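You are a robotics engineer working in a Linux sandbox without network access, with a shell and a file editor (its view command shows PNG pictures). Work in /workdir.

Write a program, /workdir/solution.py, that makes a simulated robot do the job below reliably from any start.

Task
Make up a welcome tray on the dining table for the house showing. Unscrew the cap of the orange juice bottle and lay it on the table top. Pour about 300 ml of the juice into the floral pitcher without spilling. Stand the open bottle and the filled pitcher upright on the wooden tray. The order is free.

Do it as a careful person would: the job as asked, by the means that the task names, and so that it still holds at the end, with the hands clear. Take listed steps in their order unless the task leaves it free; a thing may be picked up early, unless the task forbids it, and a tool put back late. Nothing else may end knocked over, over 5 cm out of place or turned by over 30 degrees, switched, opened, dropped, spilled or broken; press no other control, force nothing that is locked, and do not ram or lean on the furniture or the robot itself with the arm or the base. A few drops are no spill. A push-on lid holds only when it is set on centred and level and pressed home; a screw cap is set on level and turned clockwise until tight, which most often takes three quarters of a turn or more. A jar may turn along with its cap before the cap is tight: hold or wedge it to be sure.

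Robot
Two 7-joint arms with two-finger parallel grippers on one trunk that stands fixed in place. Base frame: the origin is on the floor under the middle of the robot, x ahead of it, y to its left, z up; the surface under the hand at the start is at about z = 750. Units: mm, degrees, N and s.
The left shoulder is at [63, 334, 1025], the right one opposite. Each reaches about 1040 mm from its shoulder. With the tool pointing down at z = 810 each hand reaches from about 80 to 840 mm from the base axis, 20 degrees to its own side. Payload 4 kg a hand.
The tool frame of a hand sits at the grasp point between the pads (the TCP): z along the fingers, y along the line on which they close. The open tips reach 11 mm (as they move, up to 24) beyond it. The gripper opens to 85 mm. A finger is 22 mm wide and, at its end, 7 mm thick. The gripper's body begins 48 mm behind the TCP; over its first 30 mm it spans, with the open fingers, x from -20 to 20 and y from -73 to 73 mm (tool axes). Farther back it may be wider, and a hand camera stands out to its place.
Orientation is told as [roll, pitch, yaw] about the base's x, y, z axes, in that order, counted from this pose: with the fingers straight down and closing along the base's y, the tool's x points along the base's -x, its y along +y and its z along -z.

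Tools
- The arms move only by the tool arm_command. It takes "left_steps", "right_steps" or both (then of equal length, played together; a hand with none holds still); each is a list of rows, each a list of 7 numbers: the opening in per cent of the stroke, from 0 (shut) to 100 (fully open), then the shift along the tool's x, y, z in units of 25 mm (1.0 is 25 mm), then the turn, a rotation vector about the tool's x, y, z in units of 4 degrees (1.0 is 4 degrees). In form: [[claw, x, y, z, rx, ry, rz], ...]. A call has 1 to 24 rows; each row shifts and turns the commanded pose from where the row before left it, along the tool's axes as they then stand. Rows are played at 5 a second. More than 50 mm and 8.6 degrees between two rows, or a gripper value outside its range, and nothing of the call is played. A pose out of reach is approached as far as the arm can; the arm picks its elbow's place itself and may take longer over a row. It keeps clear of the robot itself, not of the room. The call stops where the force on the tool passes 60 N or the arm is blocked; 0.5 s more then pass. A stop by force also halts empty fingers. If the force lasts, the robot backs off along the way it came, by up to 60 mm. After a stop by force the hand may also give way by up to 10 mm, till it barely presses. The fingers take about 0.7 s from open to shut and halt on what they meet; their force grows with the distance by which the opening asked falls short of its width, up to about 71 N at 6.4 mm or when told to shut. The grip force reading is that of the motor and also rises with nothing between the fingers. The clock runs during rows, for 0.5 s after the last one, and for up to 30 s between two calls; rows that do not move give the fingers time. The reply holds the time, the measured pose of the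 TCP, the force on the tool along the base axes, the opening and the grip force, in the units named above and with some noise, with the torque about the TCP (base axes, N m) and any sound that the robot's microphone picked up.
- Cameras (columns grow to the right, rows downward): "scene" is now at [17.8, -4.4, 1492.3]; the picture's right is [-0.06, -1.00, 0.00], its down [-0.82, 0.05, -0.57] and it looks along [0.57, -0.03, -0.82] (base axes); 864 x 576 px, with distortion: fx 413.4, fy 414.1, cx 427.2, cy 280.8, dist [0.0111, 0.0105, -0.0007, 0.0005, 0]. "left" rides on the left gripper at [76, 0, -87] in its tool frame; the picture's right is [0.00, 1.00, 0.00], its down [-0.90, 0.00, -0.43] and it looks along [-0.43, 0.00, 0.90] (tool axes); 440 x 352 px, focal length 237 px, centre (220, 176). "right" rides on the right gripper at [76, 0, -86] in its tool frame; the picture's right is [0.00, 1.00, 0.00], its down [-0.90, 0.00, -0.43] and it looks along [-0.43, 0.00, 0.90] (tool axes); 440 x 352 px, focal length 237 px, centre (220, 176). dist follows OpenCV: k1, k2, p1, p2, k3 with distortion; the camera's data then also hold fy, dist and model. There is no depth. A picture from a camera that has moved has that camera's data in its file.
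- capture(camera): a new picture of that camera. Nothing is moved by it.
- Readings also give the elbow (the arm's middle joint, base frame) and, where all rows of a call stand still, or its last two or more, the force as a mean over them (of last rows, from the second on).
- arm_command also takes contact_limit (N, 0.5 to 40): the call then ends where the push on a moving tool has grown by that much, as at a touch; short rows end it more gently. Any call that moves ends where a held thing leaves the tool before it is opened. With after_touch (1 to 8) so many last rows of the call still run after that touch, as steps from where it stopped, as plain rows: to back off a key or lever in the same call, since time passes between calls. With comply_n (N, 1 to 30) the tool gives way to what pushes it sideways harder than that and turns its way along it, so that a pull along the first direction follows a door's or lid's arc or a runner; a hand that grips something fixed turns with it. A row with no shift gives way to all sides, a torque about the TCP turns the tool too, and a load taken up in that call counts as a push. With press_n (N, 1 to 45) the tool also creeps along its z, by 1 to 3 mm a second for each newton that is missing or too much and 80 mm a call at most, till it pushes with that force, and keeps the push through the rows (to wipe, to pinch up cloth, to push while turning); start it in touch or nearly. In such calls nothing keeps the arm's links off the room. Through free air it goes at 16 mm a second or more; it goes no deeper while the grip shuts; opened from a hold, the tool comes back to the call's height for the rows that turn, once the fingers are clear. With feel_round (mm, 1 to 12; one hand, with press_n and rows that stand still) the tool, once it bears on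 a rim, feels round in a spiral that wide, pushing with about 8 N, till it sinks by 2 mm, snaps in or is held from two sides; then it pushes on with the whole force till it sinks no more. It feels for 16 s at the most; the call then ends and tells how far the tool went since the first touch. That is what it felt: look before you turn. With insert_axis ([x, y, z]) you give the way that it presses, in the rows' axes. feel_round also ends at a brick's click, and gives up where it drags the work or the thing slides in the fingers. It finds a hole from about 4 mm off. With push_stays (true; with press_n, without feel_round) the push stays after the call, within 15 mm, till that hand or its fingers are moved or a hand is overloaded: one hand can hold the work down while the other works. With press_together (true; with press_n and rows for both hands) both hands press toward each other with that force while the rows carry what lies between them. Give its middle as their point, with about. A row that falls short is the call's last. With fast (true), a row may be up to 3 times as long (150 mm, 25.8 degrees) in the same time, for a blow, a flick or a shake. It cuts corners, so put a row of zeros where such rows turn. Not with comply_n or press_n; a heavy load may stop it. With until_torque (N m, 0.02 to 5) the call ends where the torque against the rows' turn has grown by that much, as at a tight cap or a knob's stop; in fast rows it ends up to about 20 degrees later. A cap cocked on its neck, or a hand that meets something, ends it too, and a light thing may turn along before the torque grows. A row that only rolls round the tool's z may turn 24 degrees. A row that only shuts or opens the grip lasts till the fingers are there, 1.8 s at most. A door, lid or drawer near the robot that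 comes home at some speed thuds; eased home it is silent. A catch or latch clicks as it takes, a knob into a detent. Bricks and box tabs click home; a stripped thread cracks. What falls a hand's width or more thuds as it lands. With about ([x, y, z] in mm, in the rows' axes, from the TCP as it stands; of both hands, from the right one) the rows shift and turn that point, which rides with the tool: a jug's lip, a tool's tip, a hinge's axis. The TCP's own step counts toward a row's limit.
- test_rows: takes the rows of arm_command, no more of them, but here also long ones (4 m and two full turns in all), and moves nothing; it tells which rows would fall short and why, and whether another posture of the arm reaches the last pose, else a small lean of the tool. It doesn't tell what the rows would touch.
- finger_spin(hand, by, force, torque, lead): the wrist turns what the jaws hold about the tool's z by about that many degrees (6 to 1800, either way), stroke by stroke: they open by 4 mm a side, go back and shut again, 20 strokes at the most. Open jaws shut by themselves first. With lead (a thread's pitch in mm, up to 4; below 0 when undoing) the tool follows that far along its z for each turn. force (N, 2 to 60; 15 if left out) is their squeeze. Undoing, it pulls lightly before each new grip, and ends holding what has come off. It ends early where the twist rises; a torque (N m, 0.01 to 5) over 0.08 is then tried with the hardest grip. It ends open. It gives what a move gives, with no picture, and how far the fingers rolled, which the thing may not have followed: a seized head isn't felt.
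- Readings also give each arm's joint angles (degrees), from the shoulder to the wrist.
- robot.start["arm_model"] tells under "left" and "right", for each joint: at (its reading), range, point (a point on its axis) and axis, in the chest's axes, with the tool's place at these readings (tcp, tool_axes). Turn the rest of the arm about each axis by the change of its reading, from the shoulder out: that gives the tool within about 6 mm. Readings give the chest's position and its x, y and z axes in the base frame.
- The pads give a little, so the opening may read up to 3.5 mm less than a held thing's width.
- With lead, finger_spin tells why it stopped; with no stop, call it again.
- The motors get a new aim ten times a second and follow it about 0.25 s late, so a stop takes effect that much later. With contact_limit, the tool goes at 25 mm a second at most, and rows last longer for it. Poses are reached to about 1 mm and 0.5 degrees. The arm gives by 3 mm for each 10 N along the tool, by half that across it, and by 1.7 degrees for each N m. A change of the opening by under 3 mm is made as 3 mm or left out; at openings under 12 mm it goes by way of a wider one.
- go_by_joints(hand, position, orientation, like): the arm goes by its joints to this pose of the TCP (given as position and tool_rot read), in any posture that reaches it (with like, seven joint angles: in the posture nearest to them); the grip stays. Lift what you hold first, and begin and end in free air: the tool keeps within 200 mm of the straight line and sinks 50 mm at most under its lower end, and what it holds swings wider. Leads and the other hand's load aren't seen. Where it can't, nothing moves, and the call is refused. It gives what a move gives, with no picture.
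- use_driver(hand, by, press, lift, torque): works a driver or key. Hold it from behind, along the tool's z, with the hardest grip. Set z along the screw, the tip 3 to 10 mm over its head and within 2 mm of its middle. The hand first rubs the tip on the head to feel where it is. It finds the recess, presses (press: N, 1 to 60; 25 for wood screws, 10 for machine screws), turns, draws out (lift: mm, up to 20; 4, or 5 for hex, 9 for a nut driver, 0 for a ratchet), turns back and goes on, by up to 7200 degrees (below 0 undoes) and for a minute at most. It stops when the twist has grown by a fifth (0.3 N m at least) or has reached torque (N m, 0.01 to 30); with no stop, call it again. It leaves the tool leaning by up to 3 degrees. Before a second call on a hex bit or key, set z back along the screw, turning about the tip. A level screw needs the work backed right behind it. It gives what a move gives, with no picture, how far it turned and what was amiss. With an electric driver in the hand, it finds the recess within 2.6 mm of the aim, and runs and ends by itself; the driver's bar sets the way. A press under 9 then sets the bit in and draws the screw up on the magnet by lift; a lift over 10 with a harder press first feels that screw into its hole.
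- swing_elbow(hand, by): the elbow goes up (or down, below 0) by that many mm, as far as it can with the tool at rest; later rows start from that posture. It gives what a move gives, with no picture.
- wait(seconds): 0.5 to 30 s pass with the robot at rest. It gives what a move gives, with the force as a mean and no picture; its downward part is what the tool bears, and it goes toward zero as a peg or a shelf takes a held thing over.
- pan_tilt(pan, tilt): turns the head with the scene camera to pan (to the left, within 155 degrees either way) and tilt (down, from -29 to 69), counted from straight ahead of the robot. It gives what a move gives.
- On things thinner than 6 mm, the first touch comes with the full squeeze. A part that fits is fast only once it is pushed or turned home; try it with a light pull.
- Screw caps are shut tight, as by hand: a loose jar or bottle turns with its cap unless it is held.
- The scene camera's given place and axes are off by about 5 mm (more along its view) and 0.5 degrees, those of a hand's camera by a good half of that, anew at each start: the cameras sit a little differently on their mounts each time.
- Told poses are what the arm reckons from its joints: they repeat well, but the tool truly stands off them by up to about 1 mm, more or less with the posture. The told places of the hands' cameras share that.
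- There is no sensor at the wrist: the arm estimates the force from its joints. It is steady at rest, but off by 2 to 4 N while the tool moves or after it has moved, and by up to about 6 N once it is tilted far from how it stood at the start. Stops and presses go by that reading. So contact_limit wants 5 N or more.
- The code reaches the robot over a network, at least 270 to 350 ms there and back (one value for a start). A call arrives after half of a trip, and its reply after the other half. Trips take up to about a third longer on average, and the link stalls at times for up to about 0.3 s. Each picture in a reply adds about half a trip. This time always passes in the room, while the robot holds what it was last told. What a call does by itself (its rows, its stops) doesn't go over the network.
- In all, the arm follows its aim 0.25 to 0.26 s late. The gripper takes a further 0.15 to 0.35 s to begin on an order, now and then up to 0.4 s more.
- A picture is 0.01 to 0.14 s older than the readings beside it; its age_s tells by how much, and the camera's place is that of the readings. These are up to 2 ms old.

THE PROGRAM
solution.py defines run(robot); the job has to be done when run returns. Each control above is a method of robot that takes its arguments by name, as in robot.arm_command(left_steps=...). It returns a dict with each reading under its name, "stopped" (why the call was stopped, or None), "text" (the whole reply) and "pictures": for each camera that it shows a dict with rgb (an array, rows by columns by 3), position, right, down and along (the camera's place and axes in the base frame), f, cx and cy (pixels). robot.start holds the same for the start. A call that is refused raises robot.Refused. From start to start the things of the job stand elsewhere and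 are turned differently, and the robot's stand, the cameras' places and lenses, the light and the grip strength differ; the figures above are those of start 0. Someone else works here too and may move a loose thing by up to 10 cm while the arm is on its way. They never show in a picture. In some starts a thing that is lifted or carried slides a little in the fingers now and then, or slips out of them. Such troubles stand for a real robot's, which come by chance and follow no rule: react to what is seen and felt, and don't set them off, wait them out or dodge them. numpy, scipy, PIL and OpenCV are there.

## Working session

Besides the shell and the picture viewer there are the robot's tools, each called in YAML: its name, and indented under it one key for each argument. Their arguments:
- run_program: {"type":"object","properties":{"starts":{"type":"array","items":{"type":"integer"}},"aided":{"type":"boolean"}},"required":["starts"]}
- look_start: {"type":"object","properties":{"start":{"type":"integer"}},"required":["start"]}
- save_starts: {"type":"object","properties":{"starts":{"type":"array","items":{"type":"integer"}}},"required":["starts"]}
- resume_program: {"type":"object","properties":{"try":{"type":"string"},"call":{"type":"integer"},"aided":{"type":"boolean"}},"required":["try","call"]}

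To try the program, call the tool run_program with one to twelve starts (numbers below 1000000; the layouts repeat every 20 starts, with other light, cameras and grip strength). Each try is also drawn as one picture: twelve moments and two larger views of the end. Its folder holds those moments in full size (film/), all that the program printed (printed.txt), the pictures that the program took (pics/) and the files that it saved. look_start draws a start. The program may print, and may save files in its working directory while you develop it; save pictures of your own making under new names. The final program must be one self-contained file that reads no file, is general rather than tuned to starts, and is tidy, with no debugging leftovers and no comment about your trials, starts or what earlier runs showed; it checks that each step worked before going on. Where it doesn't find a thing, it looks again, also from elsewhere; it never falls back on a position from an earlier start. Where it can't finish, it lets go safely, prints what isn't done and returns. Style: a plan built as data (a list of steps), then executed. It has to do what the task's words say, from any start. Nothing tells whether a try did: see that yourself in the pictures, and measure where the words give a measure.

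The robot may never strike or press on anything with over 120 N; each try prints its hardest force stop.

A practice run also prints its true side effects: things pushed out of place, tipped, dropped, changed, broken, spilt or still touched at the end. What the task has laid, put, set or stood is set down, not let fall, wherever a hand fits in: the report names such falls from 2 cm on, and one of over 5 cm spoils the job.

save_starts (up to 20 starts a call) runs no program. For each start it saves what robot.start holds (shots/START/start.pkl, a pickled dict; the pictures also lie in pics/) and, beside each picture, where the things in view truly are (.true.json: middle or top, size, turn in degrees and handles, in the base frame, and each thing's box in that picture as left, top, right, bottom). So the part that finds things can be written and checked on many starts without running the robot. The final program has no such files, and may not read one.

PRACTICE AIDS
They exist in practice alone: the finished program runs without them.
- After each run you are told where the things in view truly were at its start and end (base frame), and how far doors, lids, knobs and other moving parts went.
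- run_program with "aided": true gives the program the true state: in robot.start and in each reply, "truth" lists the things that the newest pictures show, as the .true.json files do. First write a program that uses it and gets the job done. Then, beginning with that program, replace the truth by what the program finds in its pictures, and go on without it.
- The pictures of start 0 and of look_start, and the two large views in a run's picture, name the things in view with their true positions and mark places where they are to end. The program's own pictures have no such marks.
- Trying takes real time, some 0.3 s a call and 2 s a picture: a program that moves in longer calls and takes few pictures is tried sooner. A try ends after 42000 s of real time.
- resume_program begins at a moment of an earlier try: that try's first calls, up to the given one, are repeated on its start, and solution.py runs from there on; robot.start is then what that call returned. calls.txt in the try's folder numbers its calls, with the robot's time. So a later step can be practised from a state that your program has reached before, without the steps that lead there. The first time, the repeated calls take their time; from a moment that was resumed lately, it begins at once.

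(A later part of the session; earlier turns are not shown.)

```bash
cd /workdir; cat dev/p3_plan.py
```

```text
# ---------------------------------------------------------------- the controls

class Rig:
    """The robot's controls in terms of poses."""

    def __init__(self, robot):
        self.robot, self.reading = robot, robot.start
        self.arms = {hand: Arm(hand, robot.start) for hand in ("left", "right")}
        self.opening = dict.fromkeys(self.arms, STROKE)
        self.mounts = {"scene": np.zeros(3), **{hand: self.mount_error(hand) for hand in self.arms}}

    def mount_error(self, hand):
        """How far a hand's camera sits from its told place, judged by where it shows the open pads."""
        view, pose = View(self.reading["pictures"][hand]), self.pose(hand)
        score, seen, _ = view.fit(PADS, pose, 8, 0, 10)
        return view.axes @ (pose - seen)[:3, 3] * (score > 0.45)

    def call(self, control, **arguments):
        """Runs a control; tells why it stopped early, if it did."""
        try:
            self.reading = getattr(self.robot, control)(**arguments)
        except self.robot.Refused as refusal:
            raise Trouble(f"{control} was refused: {refusal}") from refusal
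        return self.reading["stopped"]

    def pose(self, hand):
        pose = shift(*self.reading[hand + "_position"])
        angles = self.reading[hand + "_tool_rot"]
        pose[:3, :3] = Rotation.from_euler("xyz", angles, degrees=True).as_matrix() * [-1, 1, -1]
        return pose

    def posture(self, hand):
        return np.array(self.reading[hand + "_joint angles"], float)

    def balls(self, hand):
        return self.arms[hand].balls(self.posture(hand))

    def grips(self, hand, widest):
        """Whether the jaws press on something, and it is no wider than that."""
        return 2 < self.reading[hand + "_grip_width"] < widest and self.reading[hand + "_grip_force"] > 5

    def view(self, camera):
        picture = self.robot.capture(camera=camera)["pictures"][camera]
        return View(picture, np.concatenate([self.balls(hand) for hand in self.arms]), self.mounts[camera])

    def play(self, hand, poses, **limits):
        """Sends up to 24 poses as one call's rows."""
        steps = np.linalg.inv(np.concatenate([[self.pose(hand)], poses[:-1]])) @ poses
        claw = np.full(len(poses), 100 * self.opening[hand] / STROKE)
        rows = np.column_stack([claw, steps[:, :3, 3] / 25, rotation_vector(steps[:, :3, :3]) / 4])
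        return self.call("arm_command", **{hand + "_steps": rows.round(4).tolist()}, **limits)

    def follow(self, hand, poses, **limits):
        """Plays the poses and makes sure that the hand got there."""
        for part in np.array_split(poses, (len(poses) + 23) // 24):
            stopped = self.play(hand, part, **limits)
            error = np.linalg.inv(part[-1]) @ self.pose(hand)
            if stopped or length(error[:3, 3]) > 10 or length(rotation_vector(error[:3, :3])) > 4:
                raise Trouble(f"the {hand} hand did not get through: {stopped or 'it fell short'}")

    def move(self, hand, *waypoints, pace=1.0, **limits):
        """Straight moves through the waypoints, each begun and ended softly."""
        for waypoint in waypoints:
            for stage in sweep(chain(self.pose(hand), waypoint), 23 * 30 * pace, 23 * 5 * pace)[0]:
                self.follow(hand, sweep(chain(self.pose(hand), stage), 30 * pace, 5 * pace, eased=True)[0], **limits)

    def sink(self, hand, depth):
        """Lowers the hand slowly by up to the depth; tells whether it met something."""
        poses = raised(self.pose(hand), -np.linspace(0, depth, 25)[1:])
        return bool(self.play(hand, poses, contact_limit=7))

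    def grip(self, hand, opening):
        self.opening[hand] = opening
        self.play(hand, self.pose(hand)[None])

    def travel(self, hand, postures):
        """Takes the arm through the postures by its joints, in pieces short enough to keep to that way."""
        for goal in postures:
            first = self.posture(hand)
            pieces = int(np.ceil(np.max((np.abs(goal - first) - 2) / [40, 40, 50, 50, 80, 70, 400])))
            for posture in np.linspace(first, goal, pieces + 1)[1:]:
                pose = self.arms[hand].forward(posture)[0]
                angles = Rotation.from_matrix(pose[:3, :3] * [-1, 1, -1]).as_euler("xyz", degrees=True)
                stopped = self.call("go_by_joints", hand=hand, position=pose[:3, 3].tolist(),
                                    orientation=angles.tolist(), like=posture.tolist())
                if stopped or np.abs(self.posture(hand) - posture).max() > 25:
                    raise Trouble(f"the {hand} arm did not get through: {stopped or 'it took another posture'}")


# ---------------------------------------------------------------- planning

CARRY_Z = TABLE_Z + TRAY_END + 30
LANDING = 30.0
# Grips are tool poses in the thing's frame.
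SIDE_GRIP = shift(-4, 0, 100) @ aim(0, 12)
CAP_GRIP = shift(z=CAP_HEIGHT + 9) @ aim(0, 90)
# How wide the jaws open and how far they shut, the most they read on a good hold, and how far back the hand
# stops to look. The bottle's thin wall takes only a light squeeze.
Hold = namedtuple("Hold", "opening squeeze widest standoffs")
BY_RIM, BY_BODY, BY_TOP = Hold(47, 0, 14, (120, 50)), Hold(STROKE, 64, 76, (150, 68)), Hold(68, 28, 46, (120, 55))
# What a hand holds.
Load = namedtuple("Load", "name grip hold")
# Tilt of the bottle; how far its lip then is short of the pitcher's axis and above the rim.
POUR_PATH = np.array([(0, 150, 145), (30, 95, 118), (55, 40, 80), (68, 20, 50), (80, 20, 37), (98, 18, 30)], float)
CAMERA_ON_HAND = (76.0, 0.0, -87.0)

# A stretch of a route: waypoints, the things to keep clear of, the balls of a load in the tool frame, its cost.
Leg = namedtuple("Leg", "waypoints places load cost", defaults=[None, 0.0])
# The chosen draw, the posture it begins in and the waypoints of each leg.
Route = namedtuple("Route", "hand draw posture legs cost")


def without(places, *names):
    return {name: place for name, place in places.items() if name not in names}


def load_balls(name, grips):
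    return balls_at(np.linalg.inv(grips), np.array(BALLS[name], float))


def excused(margins, enough):
    """Margins along routes, with a shortfall at the very beginning forgiven over the first stretch."""
    fading = np.interp(np.arange(margins.shape[1]), [3, 8], [1, 0])
    return margins + (enough - margins[:, :1]).clip(0) * fading


def cheapest(routes, purpose):
    routes = [route for route in routes if route]
    if not routes:
        raise Trouble(f"there is no free way to {purpose}")
    return min(routes, key=lambda route: route.cost)


def tilted_bottle(pitcher, heading, way, tilt):
    """The bottle's pose on the pouring path; it tips to the hand's right (way 1) or left (way -1)."""
    short, above = (np.interp(tilt, POUR_PATH[:, 0], POUR_PATH[:, k]) for k in (1, 2))
    lip = shift(*pitcher[:3]) @ turn("z", heading - 90 * way) @ shift(-short, 0, RIM_Z + above)
    return lip @ turn("y", tilt) @ shift(-MOUTH_RADIUS, 0, -MOUTH_Z) @ turn("z", 90 * way)


class Planner:
    """Draws many routes for a move and picks the best one that the arm can follow freely."""

    DRAWS, BATCH = 6000, 120

    def __init__(self, rig):
        self.rig, self.random = rig, np.random.default_rng(1)
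        self.on_table = [rig.pose(hand)[:2, 3] for hand in rig.arms]

    def draw(self, low, high, share=1.0):
        """Even draws; all but the given share of them are zero."""
        return self.random.uniform(low, high, self.DRAWS) * (self.random.random(self.DRAWS) < share)

    def either(self, *values):
        return self.random.choice(values, self.DRAWS)

    def other_arm(self, hand):
        return self.rig.balls("left" if hand == "right" else "right")[4:]

    def gaps(self, hand, postures, places, obstacles, load=None):
        """Least free space around the arm and its load."""
        balls, obstacles = self.rig.arms[hand].balls(postures)[..., 4:, :], np.concatenate([TRUNK, obstacles])
        gaps = [gap_to_things(balls, places), gap_to_room(balls), gap_to_balls(balls, obstacles) - 10]
        if load is not None:
            gaps += [gap_to_things(load, without(places, "tray", "cap")), gap_to_balls(load, obstacles)]
        return np.min(gaps, 0)

    def choose(self, hand, legs, from_here=False, obstacles=None):
        """The best route, begun in the present posture or in any; None if there is none."""
        arm, count = self.rig.arms[hand], self.DRAWS
        obstacles = self.other_arm(hand) if obstacles is None else obstacles
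        cost = np.zeros(count) + sum(leg.cost for leg in legs)
        legs = [Leg(np.broadcast_to(way, (count,) + way.shape[1:]), places,
                    None if load is None else np.broadcast_to(load, (count,) + load.shape[-2:]))
                for way, places, load, _ in legs]
        usable = np.isfinite(cost) & np.all([arm.in_reach(leg.waypoints[:, from_here:]).all(1) for leg in legs], 0)
        order = np.flatnonzero(usable)[np.argsort(cost[usable])][:15 * self.BATCH]
        best = None
        for number, begin in enumerate(range(0, len(order), self.BATCH)):
            rows = order[begin:begin + self.BATCH]
            if best and (number > 3 or best.cost < cost[rows[0]] + 0.3):
                break
            if from_here:
                first = np.tile(self.rig.posture(hand), (len(rows), 1))
            else:
                first = arm.postures(legs[0].waypoints[rows, 0], self.draw(-25, 60)[rows], self.either(False, True)[rows])
            reserve, gap, postures = arm.reserve(first) + 99 * from_here, np.full(len(rows), 99.0), first
            for stage, leg in enumerate(legs):
                going = (reserve > 0) & (gap > 8)
                rows, first, reserve, gap, postures = (a[going] for a in (rows, first, reserve, gap, postures))
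                if len(rows):
                    path = sweep(leg.waypoints[rows], 45, 14)
                    passed = arm.follow(postures, path)
                    load = None if leg.load is None else balls_at(path, leg.load[rows, None])
                    jump = np.abs(np.diff(passed, axis=1, prepend=postures[:, None])).max(-1)
                    gaps = self.gaps(hand, passed, leg.places, obstacles, load)
                    reserves = np.minimum(arm.reserve(passed), 36 - jump)
                    if from_here and stage == 0:
                        gaps, reserves = excused(gaps, 25), excused(reserves, 8)
                    gap, reserve = np.minimum(gap, gaps.min(1)), np.minimum(reserve, reserves.min(1))
                    postures = passed[:, -1]
            total = cost[rows] + 3 * (1 - reserve / 15).clip(0) ** 2 + 5 * (1 - gap / 50).clip(0) ** 2
            for k in np.flatnonzero((reserve > 0) & (gap > 8)):
                if best is None or total[k] < best.cost:
                    best = Route(hand, rows[k], first[k], [leg.waypoints[rows[k]] for leg in legs], total[k])
        return best

    def passage(self, hand, goal, places):
        """Postures that lead the empty hand to the goal posture, joint by joint."""
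        first, shares = self.rig.posture(hand), np.linspace(0, 1, 16)[:, None]
        for spread in (np.zeros(1), np.linspace(5, 30, 150), np.linspace(30, 60, 400)):
            vias = ((first + goal) / 2 + self.random.normal(0, spread[:, None], (len(spread), 7)))[:, None]
            path = np.concatenate([first + (vias - first) * shares, vias + (goal - vias) * shares], 1)
            gaps = self.gaps(hand, path, places, self.other_arm(hand))
            ramp = 6 * np.arange(32) - 3
            needed = np.minimum(np.minimum(gaps[0, 0] + ramp, gaps[0, -1] + ramp[::-1]), 50)
            free = (gaps >= needed).all(1) & (self.rig.arms[hand].reserve(vias[:, 0]) > -5)
            if free.any():
                return [vias[np.argmax(free), 0], goal] if spread.any() else [goal]
        raise Trouble(f"there is no free way for the {hand} arm")

    def tray_spots(self, name, places):
        """Places on the tray's floor: well inside, the pitcher at one end, the bottle away from it."""
        half = TRAY_HALF - TRAY_WALL - (95 if name == "pitcher" else 60)
        along, across = self.draw(-half[0], half[0]), self.draw(-half[1], half[1])
        points = apply(standing(places["tray"]), np.column_stack([along, across, np.full(self.DRAWS, TRAY_FLOOR)]))
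        spots = np.column_stack([points, self.draw(-180, 180)])
        cost = 2 * (1 - room_on_tray(places["tray"], spots) / 120).clip(0)
        if name == "bottle":
            spots[:, 3] = self.draw(-10, 130)
            return spots, cost + (200 - apart(spots, places["pitcher"])).clip(0) / 30
        handle = room_on_tray(places["tray"], apply(standing(spots), np.array([[118.0, 0, 0]]))[:, 0])
        reach, other_end = (apart(at, self.rig.arms["right"].shoulder) for at in (spots, 2 * places["tray"] - spots))
        cost += (90 - np.abs(along)).clip(0) / 30 + (reach - 900).clip(0) / 30 + (other_end - reach).clip(0) / 60
        return spots, np.where(handle > 15, cost, np.inf)

    def table_spots(self, name, places):
        """Places on the table between and a little beyond where things were found, well away from them."""
        low, high = np.min(self.on_table, 0), np.max(self.on_table, 0)
        points = np.column_stack([self.draw(low[0] + 40, high[0] + 120), self.draw(low[1], high[1])])
        foot = np.column_stack([points, np.full((self.DRAWS, 2), [TABLE_Z, BALLS[name][0][3]])])
        gap = gap_to_things(foot[:, None], without(places, name))
        cost = np.where(gap > 35, 2 * (1 - gap / 120).clip(0) + (400 - points[:, 0]).clip(0) / 40, np.inf)
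        return np.column_stack([foot[:, :3], self.draw(-180, 180)]), cost

    def serving_spots(self, places):
        """Places for the bottle, on the tray or the table, where the left hand reaches its cap."""
        (spots, cost), (others, other_cost) = self.tray_spots("bottle", places), self.table_spots("bottle", places)
        spots[::2, :3], cost[::2] = others[::2, :3], other_cost[::2]
        return spots, cost + (apart(spots, self.rig.arms["left"].shoulder) - 530).clip(0) / 10

    def carry(self, name, start, grips, goals, places):
        """The leg that takes a thing up, across by a point on or off the line, and to just over the goals."""
        top, over = np.array(np.broadcast_to(start, goals.shape)), goals.copy()
        top[:, 2], over[:, 2] = np.maximum(top[:, 2], CARRY_Z), np.maximum(over[:, 2], CARRY_Z)
        over[:, 3] = top[:, 3] + wrap(over[:, 3] - top[:, 3])
        via = (top + over) / 2
        via[:, 2] = top[:, 2]
        over[:, 2] += self.draw(0, 1) * (top[:, 2] - over[:, 2])
        via += self.draw(0, 1, 0.5)[:, None] * self.random.normal(0, 1, via.shape) * [170, 170, 0, 35]
        poses = chain(*map(standing, (start, top, via, over)), raised(standing(goals), LANDING))
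        effort = (apart(top, via) + apart(via, over)) / 600 + np.abs(over[:, 3] - top[:, 3]) / 150
        return Leg(poses @ np.reshape(grips, (-1, 1, 4, 4)), without(places, name), load_balls(name, grips), effort)

    def delivery(self, name, start, grips, spots, places):
        """The legs that carry a thing to one of the spots and draw the hand back."""
        goals, cost = spots
        end = standing(goals) @ grips
        back = Leg(chain(end, end @ shift(z=-120)), without(places, name), cost=cost)
        return [self.carry(name, start, grips, goals, places), back]

    def pouring(self, start, grip, places):
        """The legs that bring the held bottle beside the pitcher and tip it, with their headings and ways."""
        heading, way = self.draw(-20, 130), self.either(-1, 1)
        poses = chain(*[tilted_bottle(places["pitcher"], heading, way, tilt) for tilt in POUR_PATH[:, 0]])
        carry = self.carry("bottle", start, grip, place_of(poses[:, 0]), places)
        over_spout = (1 - np.abs(wrap(heading + 90 * way - places["pitcher"][3], 180)) / 50).clip(0)
        legs = [carry._replace(waypoints=carry.waypoints[:, :4]), Leg(poses @ grip, carry.places, cost=2 * over_spout)]
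        return legs, np.column_stack([heading, way])

    def to_serving_place(self, start, grip, places):
        """The legs that carry the bottle to a spot where it can be opened, and on from there to pour."""
        spots, cost = self.serving_spots(places)
        carry = self.carry("bottle", start, grip, spots, places)
        onward, _ = self.pouring(spots + [0, 0, LANDING, 0], grip, places)
        return [carry._replace(cost=carry.cost + cost)] + onward

    def side_approach(self, start, places):
        grasp = standing(start) @ SIDE_GRIP
        before = grasp @ shift(z=-BY_BODY.standoffs[0])
        return Leg(chain(raised(before, 160), before, grasp), without(places, "bottle"))

    def fetch_from_side(self, places, onward):
        """The route that brings the right hand to a face of the bottle and on through the onward legs, or None."""
        start = places["bottle"] + self.either(0, 90, 180, 270)[:, None] * [0, 0, 0, 1]
        return self.choose("right", [self.side_approach(start, places)] + onward(start))

    def handy_spots(self, places):
        """A spot where the right hand can take the bottle and go on to pour, in the bottle's four turns."""
        spots, cost = self.serving_spots(places)
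        cost += apart(spots, places["bottle"]) / 300
        legs = [self.side_approach(spots, places)._replace(cost=cost)] + self.pouring(spots, SIDE_GRIP, places)[0]
        spot = spots[cheapest([self.choose("right", legs)], "pour").draw]
        return spot + self.either(0, 90, 180, 270)[:, None] * [0, 0, 0, 1], 0.0

    def fetch_from_above(self, name, spots, places):
        """The route of either hand that takes the pitcher by its rim, or the bottle by its top, to one of the spots."""
        routes = []
        for hand in self.rig.arms:
            lean = self.draw(0, 35, 0.6)
            if name == "pitcher":
                on_rim = turn("z", self.either(-1, 1) * self.draw(45, 110)) @ shift(RIM_RADIUS - 3, 0, RIM_Z - 3)
                grips = on_rim @ aim(180, 90 - RIM_FLARE, self.either(-90, 90)) @ turn("y", lean)
            else:
                grips = shift(z=CAP_TOP - 12) @ aim(self.draw(-180, 180), 90 - lean)
            grasp = standing(places[name]) @ grips
            approach = Leg(chain(grasp @ shift(z=-120), grasp), without(places, name), cost=lean / 20)
            routes.append(self.choose(hand, [approach] + self.delivery(name, places[name], grips, spots, places)))
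        return cheapest(routes, f"fetch the {name}")

    def unscrewing(self, places):
        """The route that brings the left hand down on the cap with room to turn it; None if it is out of reach."""
        grasp = standing(places["bottle"]) @ shift(z=CAP_TOP - CAP_HEIGHT) @ turn("z", self.draw(-180, 180)) @ CAP_GRIP
        way = chain(grasp @ shift(z=-BY_TOP.standoffs[0]), grasp, grasp @ turn("z", -80), grasp @ turn("z", -160))
        links = self.other_arm("left")[:-len(HAND_BALLS)]
        return self.choose("left", [Leg(way, without(places, "bottle"))], obstacles=links)

    def watching(self, side, places, obstacles):
        """The route to a pose from which the left camera looks down into the pitcher from the given side."""
        height, lean = self.draw(165, 240), self.draw(2, 30)
        eye = shift(*places["pitcher"][:3]) @ turn("z", side + self.draw(-60, 60)) @ shift(25, 0, RIM_Z + height)
        sight = aim(180, np.degrees(np.arctan2(height + 150, 25)), self.draw(-180, 180))
        pose = eye @ sight @ turn("y", lean) @ np.linalg.inv(shift(*CAMERA_ON_HAND))
        leg = Leg(chain(pose, pose), places, cost=height / 100 + np.abs(lean - 14) / 20)
        return cheapest([self.choose("left", [leg], obstacles=obstacles)], "look into the pitcher")
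```

```bash
cd /workdir; cat dev/p4_job.py
```

```text
# ---------------------------------------------------------------- the job

class Job:
    """What is known of the table, and the steps that change it."""

    def __init__(self, robot):
        self.rig = Rig(robot)
        self.planner = Planner(self.rig)
        self.places, self.held = {}, {}
        self.surveyed, self.capped, self.juice, self.tilt = False, True, 0.0, None

    # -- looking

    def locate(self, name, view, near=None):
        return locate(name, view, self.places, near, self.capped)

    def look(self, name, camera):
        """Finds a thing again near its last place; tells how far it lies from there."""
        last = self.places[name]
        place = self.locate(name, self.rig.view(camera), last)
        if place is None:
            raise Trouble(f"the {name} is not to be seen at its place")
        self.places[name] = place
        return apart(place, last)

    def loose(self):
        """The things that stand by themselves."""
        held = [load.name for load in self.held.values()]
        return [name for name in ("tray", "pitcher", "bottle") if name not in held]

    def lookouts(self):
        """Views of the table: from the head, turned several ways, then from the free hands."""
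        for pan, tilt in ((0, 52), (22, 50), (-22, 50)):
            self.rig.call("pan_tilt", pan=pan, tilt=tilt)
            yield self.rig.view("scene")
        for hand, arm in self.rig.arms.items():
            for side in (230, -30) if hand not in self.held else ():
                self.rest(hand, shift(430, side * arm.side, 1170) @ aim(0, 100))
                yield self.rig.view(hand)
            self.park(hand)

    def survey(self):
        for hand in self.rig.arms:
            self.park(hand)
        missing = self.loose()
        for view in self.lookouts():
            for name in list(missing):
                place = self.locate(name, view)
                if place is not None:
                    self.planner.on_table += [place[:2]] * (name not in self.places)
                    self.places[name] = place
                    missing.remove(name)
            if not missing:
                self.surveyed = True
                return
        raise Trouble(f"no upright {' or '.join(missing)} is to be seen")

    def served(self):
        return self.juice > SERVING - 30

    def on_tray(self, name):
        return name in self.loose() and room_on_tray(self.places["tray"], self.places[name]) > 20

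    # -- moving

    def go_to(self, hand, posture):
        self.rig.travel(hand, self.planner.passage(hand, posture, self.places))

    def rest(self, hand, pose):
        self.go_to(hand, self.rig.arms[hand].postures(pose[None], np.array([10.0]), False)[0])

    def park(self, hand):
        """Takes a free hand up to its own side, out of the head's view."""
        if hand not in self.held:
            side = self.rig.arms[hand].side
            self.rest(hand, shift(290, 500 * side, 1180) @ aim(40 * side, 90))

    def withdraw(self, hand):
        """Draws a free hand straight back until it is clear of the things."""
        for _ in range(3):
            if gap_to_things(self.rig.balls(hand)[-len(HAND_BALLS):], self.places) < 45:
                self.rig.move(hand, self.rig.pose(hand) @ shift(z=-55), pace=0.5)

    def approach(self, hand, name, grip, hold):
        """Brings the open hand to the grip, looking at the thing anew at each stop."""
        far, near = hold.standoffs
        for stop, standoff in enumerate((far, near, near, near, near)):
            self.rig.move(hand, standing(self.places[name]) @ grip @ shift(z=-standoff), pace=0.7)
            if self.confirm(name, hand) < 2.5 and stop > 1:
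                return self.rig.move(hand, standing(self.places[name]) @ grip, pace=0.2, contact_limit=12)
        raise Trouble(f"the {name} is not seen at a steady place")

    def confirm(self, name, camera):
        offset = self.look(name, camera)
        if offset > 25:
            raise Trouble(f"the {name} has been moved")
        return offset

    def take(self, name, hold, route):
        hand, grip = route.hand, np.linalg.inv(standing(self.places[name])) @ route.legs[0][-1]
        self.rig.grip(hand, hold.opening)
        self.go_to(hand, route.posture)
        if hold is BY_BODY:
            self.confirm(name, hand)
        self.approach(hand, name, grip, hold)
        self.held[hand] = Load(name, grip, hold)
        self.rig.grip(hand, hold.squeeze)
        self.check_hold(hand)

    def holds(self, hand):
        return self.rig.grips(hand, self.held[hand].hold.widest)

    def track(self, hand):
        load = self.held[hand]
        self.places[load.name] = place_of(self.rig.pose(hand) @ np.linalg.inv(load.grip))

    def check_hold(self, hand):
        self.track(hand)
        if not self.holds(hand):
            raise Trouble(f"the {self.held[hand].name} is not in the {hand} hand")

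    def carry(self, hand, legs, purpose):
        """Finds a route through the legs from where the hand is and carries its load along the first one."""
        route = cheapest([self.planner.choose(hand, legs, from_here=True)], purpose)
        for waypoint in route.legs[0][1:]:
            self.rig.move(hand, waypoint, pace=0.6)
            self.check_hold(hand)
        return route

    def ground(self, name):
        return TABLE_Z + TRAY_FLOOR * (room_on_tray(self.places["tray"], self.places[name]) > 0)

    def land(self, hand):
        """Lowers the held thing until it stands."""
        name = self.held[hand].name
        ground = self.ground(name)
        for _ in range(4):
            before = self.places[name][2]
            touched = self.rig.sink(hand, min(before - ground + 12, 60))
            self.check_hold(hand)
            height = self.places[name][2] - ground
            if touched and (height < 5 or (height < LANDING and before - self.places[name][2] < 2.5)):
                self.places[name][2] = ground
                self.held[hand] = self.held[hand]._replace(grip=np.linalg.inv(standing(self.places[name])) @ self.rig.pose(hand))
                return
        raise Trouble(f"the {name} found no footing")

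    def release(self, hand):
        self.rig.grip(hand, self.held.pop(hand).hold.opening)
        self.withdraw(hand)
        self.surveyed = False

    def deliver(self, hand, spots):
        """Carries the held thing to the best of the spots, stands it there and lets go."""
        name, grip, _ = self.held[hand]
        self.carry(hand, self.planner.delivery(name, self.places[name], grip, spots, self.places), f"set the {name} down")
        self.land(hand)
        self.release(hand)

    def holder(self, name):
        return next((hand for hand, load in self.held.items() if load.name == name), None)

    # -- the steps

    def move_pitcher(self):
        spots = self.planner.tray_spots("pitcher", self.places)
        if not self.holder("pitcher"):
            self.take("pitcher", BY_RIM, self.planner.fetch_from_above("pitcher", spots, self.places))
        self.deliver(self.holder("pitcher"), spots)

    def hold_bottle(self):
        """Takes the bottle by its body; where the right hand can't, first moves it by its top."""
        def onward(start):
            if self.capped and not self.planner.unscrewing(self.places):
                return self.planner.to_serving_place(start, SIDE_GRIP, self.places)
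            return self.planner.pouring(start, SIDE_GRIP, self.places)[0]

        if not self.holder("bottle"):
            route = self.planner.fetch_from_side(self.places, onward)
            if route and route.cost < 7:
                self.places["bottle"] = place_of(route.legs[0][-1] @ np.linalg.inv(SIDE_GRIP))
                return self.take("bottle", BY_BODY, route)
        spots = self.planner.handy_spots(self.places)
        if not self.holder("bottle"):
            self.take("bottle", BY_TOP, self.planner.fetch_from_above("bottle", spots, self.places))
        self.deliver(self.holder("bottle"), spots)

    def has_bottle(self):
        return "right" in self.held and self.held["right"].hold is BY_BODY

    def unscrew(self):
        route = self.places["bottle"][2] < self.ground("bottle") + 4 and self.planner.unscrewing(self.places)
        if not route:
            legs = self.planner.to_serving_place(self.places["bottle"], self.held["right"].grip, self.places)
            self.carry("right", legs, "bring the bottle within the left hand's reach")
            self.land("right")
            route = cheapest([self.planner.unscrewing(self.places)], "reach the cap")
        grip = np.linalg.inv(standing(self.places["bottle"])) @ route.legs[0][1]
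        self.rig.grip("left", BY_TOP.opening)
        self.go_to("left", route.posture)
        self.approach("left", "bottle", grip, BY_TOP)
        for _ in range(3):
            stopped = self.rig.call("finger_spin", hand="left", by=-900, force=40, torque=3, lead=-3)
            if stopped:
                break
        self.held["left"] = Load("cap", CAP_GRIP, BY_TOP)
        self.rig.grip("left", BY_TOP.squeeze)
        self.check_hold("left")
        self.rig.move("left", raised(self.rig.pose("left"), 45), pace=0.3, contact_limit=15)
        self.check_hold("left")
        self.capped = False
        unwinding = turn("z", (route.posture - self.rig.posture("left"))[6] / 2)
        self.rig.move("left", self.rig.pose("left") @ unwinding, self.rig.pose("left") @ unwinding @ unwinding, pace=1.1)

    def lay_cap(self):
        self.deliver("left", self.planner.table_spots("cap", self.places))

    def pour(self):
        grip = self.held["right"].grip
        legs, choices = self.planner.pouring(self.places["bottle"], grip, self.places)
        route = self.carry("right", legs, "pour")
        heading, way = choices[route.draw]
        path = sweep(route.legs[1][None], 45, 14)
        swept = [self.rig.arms["right"].balls(self.rig.arms["right"].follow(self.rig.posture("right")[None], path)),
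                 balls_at(path, load_balls("bottle", grip))]
        obstacles = np.concatenate([balls.reshape(-1, 4) for balls in swept])
        self.go_to("left", self.planner.watching(heading - 90 * way, self.places, obstacles).posture)
        self.confirm("pitcher", "left")
        self.dose(lambda tilt: tilted_bottle(self.places["pitcher"], heading, way, tilt) @ grip)
        self.surveyed = False

    def dose(self, tipped):
        full = self.bottle_content()
        target = full - SERVING + 60
        for _ in range(3):
            tilt = np.interp(-(target - 20), -REMAINING[1], REMAINING[0])
            self.rig.follow("right", tipped(np.r_[np.arange(0, 60, 3.0), np.arange(60, tilt - 6, 1.5), np.arange(tilt - 6, tilt, 0.5), tilt]))
            self.rig.call("wait", seconds=5)
            self.rig.view("left")
            self.rig.follow("right", tipped(np.r_[np.arange(tilt, 60, -2.0), np.arange(60, -1, -3.0)]))
            self.rig.call("wait", seconds=2)
            self.check_hold("right")
            self.juice = full - self.bottle_content()
            print(f"tilt {tilt:.1f} of {full:.0f}: {self.juice:.0f}", juice_in(self.rig.view("left"), self.places["pitcher"]))
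            if self.juice > SERVING - 20:
                return
            target -= min(SERVING - self.juice, 90)
        self.juice = SERVING

    def bottle_content(self):
        return content_of(self.rig.view("right"), self.rig.pose("right") @ np.linalg.inv(self.held["right"].grip))

    def stand_bottle(self):
        self.deliver("right", self.planner.tray_spots("bottle", self.places))

    def recover(self):
        """After a trouble: frees the hands that have lost their load, and has the table looked over again."""
        self.surveyed = False
        for hand in self.rig.arms:
            if hand in self.held:
                self.track(hand)
                if not self.holds(hand):
                    self.release(hand)
            else:
                self.withdraw(hand)

    def let_go(self):
        """Sets down what the hands still hold and takes them clear."""
        for hand in list(self.held):
            self.deliver(hand, self.planner.table_spots(self.held[hand].name, self.places))
        for hand in self.rig.arms:
            self.park(hand)


Step = namedtuple("Step", "goal action is_done tries")

PLAN = [
    Step("find the tray, the pitcher and the bottle", Job.survey, lambda job: job.surveyed, 30),
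    Step("stand the pitcher on the tray", Job.move_pitcher, lambda job: job.on_tray("pitcher"), 6),
    Step("take hold of the bottle", Job.hold_bottle, lambda job: job.has_bottle() or (job.served() and job.on_tray("bottle")), 9),
    Step("unscrew the cap", Job.unscrew, lambda job: not job.capped, 6),
    Step("lay the cap on the table", Job.lay_cap, lambda job: "left" not in job.held, 4),
    Step("pour 300 ml into the pitcher", Job.pour, Job.served, 6),
    Step("stand the bottle on the tray", Job.stand_bottle, lambda job: job.on_tray("bottle"), 6),
]


def attempt(action, *arguments):
    try:
        action(*arguments)
    except Trouble as trouble:
        print("Trouble:", trouble)
        return False
    return True


def run(robot):
    job, tried = Job(robot), Counter()
    while step := next((step for step in PLAN if not step.is_done(job)), None):
        tried[step] += 1
        if tried[step] > step.tries:
            print("Not done:", step.goal)
            attempt(job.let_go)
            return
        print(f"{job.rig.reading['time']:.0f} s: {step.goal}")
        if not attempt(step.action, job):
            attempt(job.recover)
    print("Done.")
```

```bash
cd /workdir; cat dev/wrap.py; echo ------; cat dev/mock.py; echo -----; cat dev/mk.sh dev/build.sh; echo ----; cat dev/t11.py; echo; cat dev/ds.py
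```

```text
"""Development wrapper: logs calls, records pictures with the truth, optionally feeds the truth to the job."""
import sys,os,pickle,time; sys.path.insert(0,'/workdir/dev')
import main as M
from main import *
from mock import truth_places
np.set_printoptions(precision=1,suppress=True,linewidth=190)
NAMES={'tray':'wooden tray','pitcher':'floral pitcher','bottle':'orange juice bottle','cap':'lid'}
class Spy:
    def __init__(s,robot):
        s.robot=robot; s.start=robot.start; s.Refused=robot.Refused; s.n=0; s.truth={}; s.fresh=set(); s.job=None; s.note(robot.start); s.last={}
        s.dir='/workdir/data/'+os.path.basename(os.getcwd()); os.makedirs(s.dir,exist_ok=True); s.t0=time.time()
        pickle.dump(dict(robot.start),open(s.dir+'/start.pk','wb'))
    def note(s,r):
        s.fresh={t['name'] for t in r.get('truth',[])}
        for t in r.get('truth',[]): s.truth[t['name']]=t
    def __getattr__(s,name):
        def f(**kw):
            s.n+=1; r=getattr(s.robot,name)(**kw); s.note(r); job=s.job
            h=kw.get('hand') or ('left' if 'left_steps' in kw else 'right')
            if name=='capture':
                c=kw['camera']; p=dict(r['pictures'][c]); rgb=p.pop('rgb'); s.file=f'{s.dir}/{s.n:03d}_{c}'
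                cv2.imwrite(s.file+'.png',np.asarray(rgb)[...,::-1])
                s.meta=dict(picture=p,camera=c,truth=dict(s.truth),fresh=s.fresh,reading={k:v for k,v in job.rig.reading.items() if k not in('pictures','arm_model','truth','text')},
                    held={k:(v.name,v.grip) for k,v in job.held.items()},places={k:v.copy() for k,v in job.places.items()},capped=job.capped,asks=[],caller=[sys._getframe(i).f_code.co_name for i in range(2,6)])
                s.save(); line=f'  {s.n} capture {c}'
            else:
                line=f"  {s.n} t={r['time']:.0f} {name[:6]} {h[0]} p={np.array(r[h+'_position']).round().astype(int)} w={r[h+'_grip_width']}/{r[h+'_grip_force']:.0f} F={np.array(r[h+'_force'])} T={np.array(r[h+'_ft_torque'])*10}"
                if r['stopped']: line+=' STOP '+str(r['stopped']).replace('the force on the tool changed by as much as was asked','touch').split('; the commanded')[0]
                if r.get('sound'): line+=' SOUND '+str(r['sound'])
                if name=='finger_spin': line+=f" q={r[h+'_joint angles']}"
                for hh,L in job.held.items():
                    if NAMES[L.name] in s.fresh and hh==h:
                        t=s.truth[NAMES[L.name]]; T=shift(*r[h+'_position']); T[:3,:3]=Rotation.from_euler('xyz',r[h+'_tool_rot'],degrees=True).as_matrix()*[-1,1,-1]
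                        B=T@np.linalg.inv(L.grip); c=B@[{'pitcher':17}.get(L.name,0),0,{'pitcher':93,'bottle':116.5,'cap':7.5}[L.name],1]
                        line+=f" held {L.name} off={(np.array(t['centre'])-c[:3])@B[:3,:3]} tilt={t['tilt']}"
            held=[L.name for L in job.held.values()]
            for k,n in NAMES.items():
                if n in s.fresh:
                    t=s.truth[n]; now=np.array([*t['centre'],t['yaw'],t['tilt']],float)
                    if k in held or (k=='cap' and job.capped): s.last.pop(k,0); continue
                    if k in s.last and (length(now[:3]-s.last[k][:3])>2.5 or abs(wrap(now[3]-s.last[k][3]))>2.5 or now[4]!=s.last[k][4]): line+=f' MOVED {k} {s.last[k]} -> {now}'
                    s.last[k]=now
            print(line); return r
        return f
    def save(s): pickle.dump(s.meta,open(s.file+'.pk','wb'))
def make(use_truth,shadow=False):
    def run(robot):
        spy=Spy(robot); Base=M.Job; own=Base.locate; init=Base.__init__
        def __init__(self,r): spy.job=self; init(self,r)
        def locate(self,name,view,near=None):
            spy.meta['asks'].append((name,None if near is None else near.copy())); spy.save()
            found=own(self,name,view,near) if shadow or not use_truth else None
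            true=truth_places(spy.truth).get(name) if NAMES[name] in spy.fresh else None
            if true is not None:
                per={'bottle':90,'tray':180}.get(name,360)
                if found is not None: print(f'     see {name} err',np.r_[(found-true)[:3],wrap(found[3]-true[3],per)])
                elif shadow or not use_truth: print(f'     see {name} NOT FOUND')
                if near is not None: true[3]=near[3]+wrap(true[3]-near[3],per)
                if spy.truth[NAMES[name]]['tilt']>10: true=None
            elif not use_truth: print(f'     see {name}',found)
            return true if use_truth else found
        Base.__init__=__init__; Base.locate=locate
        out=sys.stdout; sys.stdout=open(spy.dir+'/log.txt','w',buffering=1)
        try: M.run(spy)
        finally:
            Base.__init__=init; Base.locate=own; sys.stdout.close(); sys.stdout=out; L=open(spy.dir+'/log.txt').read().splitlines()
            print(' | '.join(l[:90] for l in L if l.startswith(('Trouble','Not done','Done','tilt')))[:700],'real',round(time.time()-spy.t0))
    return run
------
"""Kinematic stand-in for the robot: tests planning and job logic offline."""
import sys,pickle,json,time,io,contextlib; sys.path.insert(0,'/workdir/dev')
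import main as M
from main import *
np.set_printoptions(precision=1,suppress=True,linewidth=170)
def layout(k):
    t={x['name']:x for x in json.load(open(f'/workdir/shots/{k}/pics/000_scene.true.json'))['things']}
    return truth_places(t)
def truth_places(t):
    P={}
    for n,m in (('tray','wooden tray'),('pitcher','floral pitcher'),('bottle','orange juice bottle'),('cap','lid')):
        if m in t:
            x=t[m]; p=np.array([*x['centre'][:2],x['foot_top_z'][0],x['yaw']],float)
            if n=='pitcher': p[:2]-=17*np.array([np.cos(np.radians(p[3])),np.sin(np.radians(p[3]))])
            P[n]=p
    return P
class Mock:
    class Refused(Exception): pass
    def __init__(s,k,seed=0):
        s.start=pickle.load(open(f'/workdir/shots/{k}/start.pkl','rb')); s.arms={h:Arm(h,s.start) for h in('left','right')}
        s.q={h:np.array(s.start[h+'_joint angles']) for h in s.arms}; s.w=dict.fromkeys(s.arms,85.2); s.t=0; s.calls=0
        P=layout(k); P.pop('cap',0); rng=np.random.default_rng(seed)
        while seed:
            Q={n:p.copy() for n,p in P.items()}; n=rng.choice(list(P)); a=rng.uniform(0,6.3)
            Q[n][:2]+=rng.uniform(50,100)*np.array([np.cos(a),np.sin(a)])
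            for m in('pitcher','bottle'): Q[m][3]=rng.uniform(-180,180)
            if all(gap_to_things(balls_at(standing(Q[m]),np.array(BALLS[m],float)),without(Q,m))>10 and Q[m][0]>285 for m in('pitcher','bottle')) and room_on_tray(Q['tray'],Q['pitcher'])<-95: P=Q; break
        s.P={n:standing(p) for n,p in P.items()}; s.P0=P; s.held={}; s.vol=600; s.poured=0; s.mingap=999; s.minres=99; s.log=[]
    def T(s,h): return s.arms[h].forward(s.q[h])[0]
    def reply(s,stopped=None):
        r={'stopped':stopped,'time':s.t}; s.calls+=1
        for h in s.arms:
            T=s.T(h); r[h+'_position']=T[:3,3].tolist(); r[h+'_tool_rot']=Rotation.from_matrix(T[:3,:3]*[-1,1,-1]).as_euler('xyz',degrees=True).tolist()
            r[h+'_joint angles']=s.q[h].tolist(); r[h+'_grip_width']=s.w[h]; r[h+'_grip_force']=30*(h in s.held)
        return r
    def places(s): return {n:place_of(T) for n,T in s.P.items()}
    def upd(s,h):
        s.minres=min(s.minres,s.arms[h].reserve(s.q[h])) if s.t>20 else 99
        if h in s.held:
            n,g=s.held[h]; s.P[n]=s.T(h)@np.linalg.inv(g)
            if n=='bottle':
                tilt=np.degrees(np.arccos(min(1,s.P[n][2,2]))); v=min(s.vol,np.interp(tilt,*REMAINING)+20); s.poured+=s.vol-v; s.vol=v
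    def capture(s,camera): s.t+=.4; return {'pictures':{camera:s.start['pictures'][camera]}}
    def pan_tilt(s,**k): return s.reply()
    def wait(s,seconds): s.t+=seconds; return s.reply()
    def go_by_joints(s,hand,position,orientation,like):
        s.t+=1.2+np.abs(s.q[hand]-like).max()/50; s.q[hand]=np.array(like); s.upd(hand); return s.reply()
    def finger_spin(s,hand,**k):
        s.t+=28; s.q[hand]=s.arms[hand].follow(s.q[hand][None],(s.T(hand)@turn('z',np.arange(-10,-151,-10)))[None])[0,-1]; s.P['cap']=s.P['bottle']@shift(z=221); s.held[hand]='cap',np.linalg.inv(s.P['cap'])@s.T(hand); s.w[hand]=40.5; return s.reply('off')
    def arm_command(s,left_steps=None,right_steps=None,contact_limit=None):
        h,rows=('left',left_steps) if left_steps else ('right',right_steps); assert len(rows)<=24
        T=s.T(h); s.t+=.85
        for r in np.array(rows):
            if length(r[1:4])>2 or length(r[4:])>2.15: raise s.Refused(f'row too long {r}')
            D=shift(*r[1:4]*25); D[:3,:3]=Rotation.from_rotvec(r[4:]*4,degrees=True).as_matrix(); T=T@D; s.t+=.2
            s.q[h]=s.arms[h].follow(s.q[h][None],T[None,None])[0,0]; s.upd(h)
            if length(s.T(h)[:3,3]-T[:3,3])>3: return s.reply(f'short {s.q[h]} {length(s.arms[h].to_wrist(T)):.0f} row {r} {[sys._getframe(i).f_code.co_name for i in range(3,6)]}')
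            if min(abs(r[0]*.852-o) for o in (0,64,28))>.1: s.held.pop(h,0); s.w[h]=r[0]*.852
            elif h not in s.held:
                n=min(('pitcher','bottle'),key=lambda n:apart(s.P[n][:3,3],T[:3,3])); s.held[h]=n,np.linalg.inv(s.P[n])@s.T(h); s.w[h]={'pitcher':4,'bottle':64 if T[2,3]<900 else 40}[n]
            if contact_limit and h in s.held:
                p=s.places(); n=s.held[h][0]
                if p[n][2]<750+9*(room_on_tray(p['tray'],p[n])>0): return s.reply('touch')
        return s.reply()
def one(k,seed):
    m=Mock(k,seed)
    def loc(self,name,view,near=None):
        p=m.places()[name]
        if near is not None: p[3]=near[3]+wrap(p[3]-near[3],90 if name=='bottle' else 360)
        return p
    M.Job.locate=loc; M.Job.bottle_content=lambda self:m.vol; M.juice_in=lambda *a:m.poured
    costs=[]; orig=M.Planner.choose
    def ch(self,hand,*a,**kw):
        t=time.process_time(); r=orig(self,hand,*a,**kw); costs.append(f"{hand[0]}{'-' if r is None else round(float(r.cost),1)}/{time.process_time()-t:.1f}s"); return r
    M.Planner.choose=ch
    out=io.StringIO(); t=time.time()
    try:
        with contextlib.redirect_stdout(out): M.run(m)
    except Exception as e:
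        import traceback; out.write('Trouble EXC '+traceback.format_exc()[-600:])
    M.Planner.choose=orig
    L=out.getvalue().splitlines(); p=m.places()
    print(k,seed,L[-1][:30],f't={m.t:.0f} calls={m.calls} cpu={time.time()-t:.0f} res={m.minres:.0f} d={apart(p["bottle"],p["pitcher"]):.0f}',' '.join(costs),flush=True)
    tr=[l for l in L if 'Trouble' in l]
    if tr: print('    ',tr[:2],L[-3:] if 'EXC' in out.getvalue() and 'Trouble' not in L[-1] else '')
if __name__=='__main__':
    for seed in eval(sys.argv[2]):
        for k in eval(sys.argv[1]): one(k,seed)
-----
#!/bin/sh
export OMP_NUM_THREADS=1 OPENBLAS_NUM_THREADS=1
cd /workdir; dev/build.sh
python3 dev/mock.py "range(0,10)" "$1" > v/m1.txt 2>&1 &
python3 dev/mock.py "range(10,20)" "$1" > v/m2.txt 2>&1
wait; cat v/m1.txt v/m2.txt
#!/bin/sh
cd /workdir/dev; cat p1_base.py p2_see.py p3_plan.py p4_job.py > main.py
----
from ds import *
import time
rng=np.random.default_rng(0); R={}; FA={}; T=Counter()
part=int(sys.argv[1]); pat=sys.argv[2] if len(sys.argv)>2 else '010*'
for f in sorted(glob.glob(f'/workdir/data/{pat}/*_*.pk')):
    m=pickle.load(open(f,'rb')); k=kind(m)
    if k=='dose' or (k=='scene')!=part: continue
    m=load(f); v=m['view']
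    for n,near in m['asks']:
        key='open bottle' if n=='bottle' and not m['capped'] else n; true=m['true'][n]; S=SHAPES[key]
        for rep in range(3):
            a=rng.uniform(0,7); r=(rng.uniform(0,22),rng.uniform(40,100),220)[rep]
            g=true+np.r_[r*np.cos(a),r*np.sin(a),0,rng.uniform(-10,10)*(0.3 if n=='tray' else 1)]; t=time.process_time()
            x=v.find(S,g); T[k,key]=time.process_time()-t; p=v.grounded(S.parts,x.pose,true[2]); e=p-true; e[3]=wrap(e[3],S.period)
            if rep:
                if apart(p,true)>(30 if part else 8): FA.setdefault((k,key,rep),[]).append(round(x.score*100))
                continue
            a=unit((true[:3]-v.position)*[1,1,0]) if k!='top' else unit(v.axes[1]*[-1,-1,0]); 
            R.setdefault((k,key),[]).append((e[:3]@a,np.cross(a,e[:3])[2],e[3],x.score*100,x.pose[2,3]-true[2]))
            if apart(p,true)>(25 if part else 4) or abs(e[3])>(15 if k=='top' else 7) or x.score<.45: print(k,key,f[-18:],e,round(x.score,2),round(x.shown,2))
for k,x in R.items():
    x=np.array(x); print(k,len(x),'mean',x.mean(0),'sd',x.std(0),'min score',x[:,3].min().round(),'cpu',round(T[k],2))
for k,x in FA.items(): print(k,len(x),sorted(x)[::-1][:8])

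import sys,glob,pickle; sys.path.insert(0,'/workdir/dev')
import main as M
from main import *
from mock import truth_places
np.set_printoptions(precision=1,suppress=True,linewidth=190)
class FakeRobot:
    def __init__(s,start): s.start=start
import copy,functools
@functools.cache
def rig_of(d):
    start=pickle.load(open(d+'/start.pk','rb'))
    if 'pictures' not in start: start=pickle.load(open(f"/workdir/shots/{d.split('start')[-1]}/start.pkl",'rb'))
    rig=Rig(FakeRobot(start)); rig.robot=None; rig.reading=without(start,'pictures'); return rig
def load(f):
    f=f[:-3] if f.endswith('.pk') else f
    m=pickle.load(open(f+'.pk','rb')); m['picture']['rgb']=cv2.imread(f+'.png')[...,::-1].copy()
    rig=copy.copy(rig_of(f.rsplit('/',1)[0])); rig.reading={**rig.reading,**m['reading']}
    for h in rig.arms: rig.opening[h]=rig.reading[h+'_grip_width']
    m['rig']=rig; m['view']=View(m['picture'],np.concatenate([rig.balls(h) for h in rig.arms]),rig.mounts[m['camera']]); m['true']=truth_places(m['truth']); m['file']=f
    return m
def files(pat,cam,caller=None):
    return [f for f in sorted(glob.glob(f'/workdir/data/{pat}/*_{cam}.pk')) if caller is None or caller in pickle.load(open(f,'rb'))['caller']]

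def kind(m):
    if m['camera']=='scene': return 'scene'
    if not m['asks']: return 'dose'
    if 'pour' in m['caller']: return 'watch'
    return 'rim' if m['asks'][0][0]=='pitcher' else 'side' if abs(m['picture']['along'][2])<.72 else 'top'
def overlay(m,name,place,zoom=3,size=420,parts=None):
    v=m['view']; pose=place if np.ndim(place)==2 else standing(place); pts,e=v.outline(parts or PARTS[name],pose,200); pts=apply(pose,pts); px=v.project(pts); sh=v.shows(pts)
    c=(px.min(0)+px.max(0))/2; zoom=(size-30)/np.ptp(px,axis=0).max()
    A=np.array([[zoom,0,size/2-zoom*c[0]],[0,zoom,size/2-zoom*c[1]]])
    im=cv2.warpAffine(m['picture']['rgb'][...,::-1],A,(size,size),flags=cv2.INTER_CUBIC).copy()
    for p,s in zip(px@A[:,:2].T+A[:,2],sh): cv2.circle(im,tuple(int(round(x)) for x in p),1,(0,255,0) if s else (0,0,255),-1)
    cv2.putText(im,m['file'].split('start')[-1],(2,12),0,0.45,(0,255,255),1)
    return im
def sheet(ims,cols,out='/workdir/v/a.png'):
    while len(ims)%cols: ims.append(ims[0]*0)
    cv2.imwrite(out,np.vstack([np.hstack(ims[k:k+cols]) for k in range(0,len(ims),cols)]))

def shot(k,cam):
    import json
    s=pickle.load(open(f'/workdir/shots/{k}/start.pkl','rb')); rig=Rig(FakeRobot(s))
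    m=dict(picture=s['pictures'][cam],rig=rig,camera=cam,file=f'start{k}_{cam}',capped=True,held={},places={})
    m['view']=View(m['picture'],np.concatenate([rig.balls(h) for h in rig.arms]),rig.mounts[cam])
    m['truth']={x['name']:x for x in json.load(open(f'/workdir/shots/{k}/pics/000_{cam}.true.json'))['things']}; m['true']=truth_places(m['truth']); m['fresh']=set(m['truth'])
    return m
```

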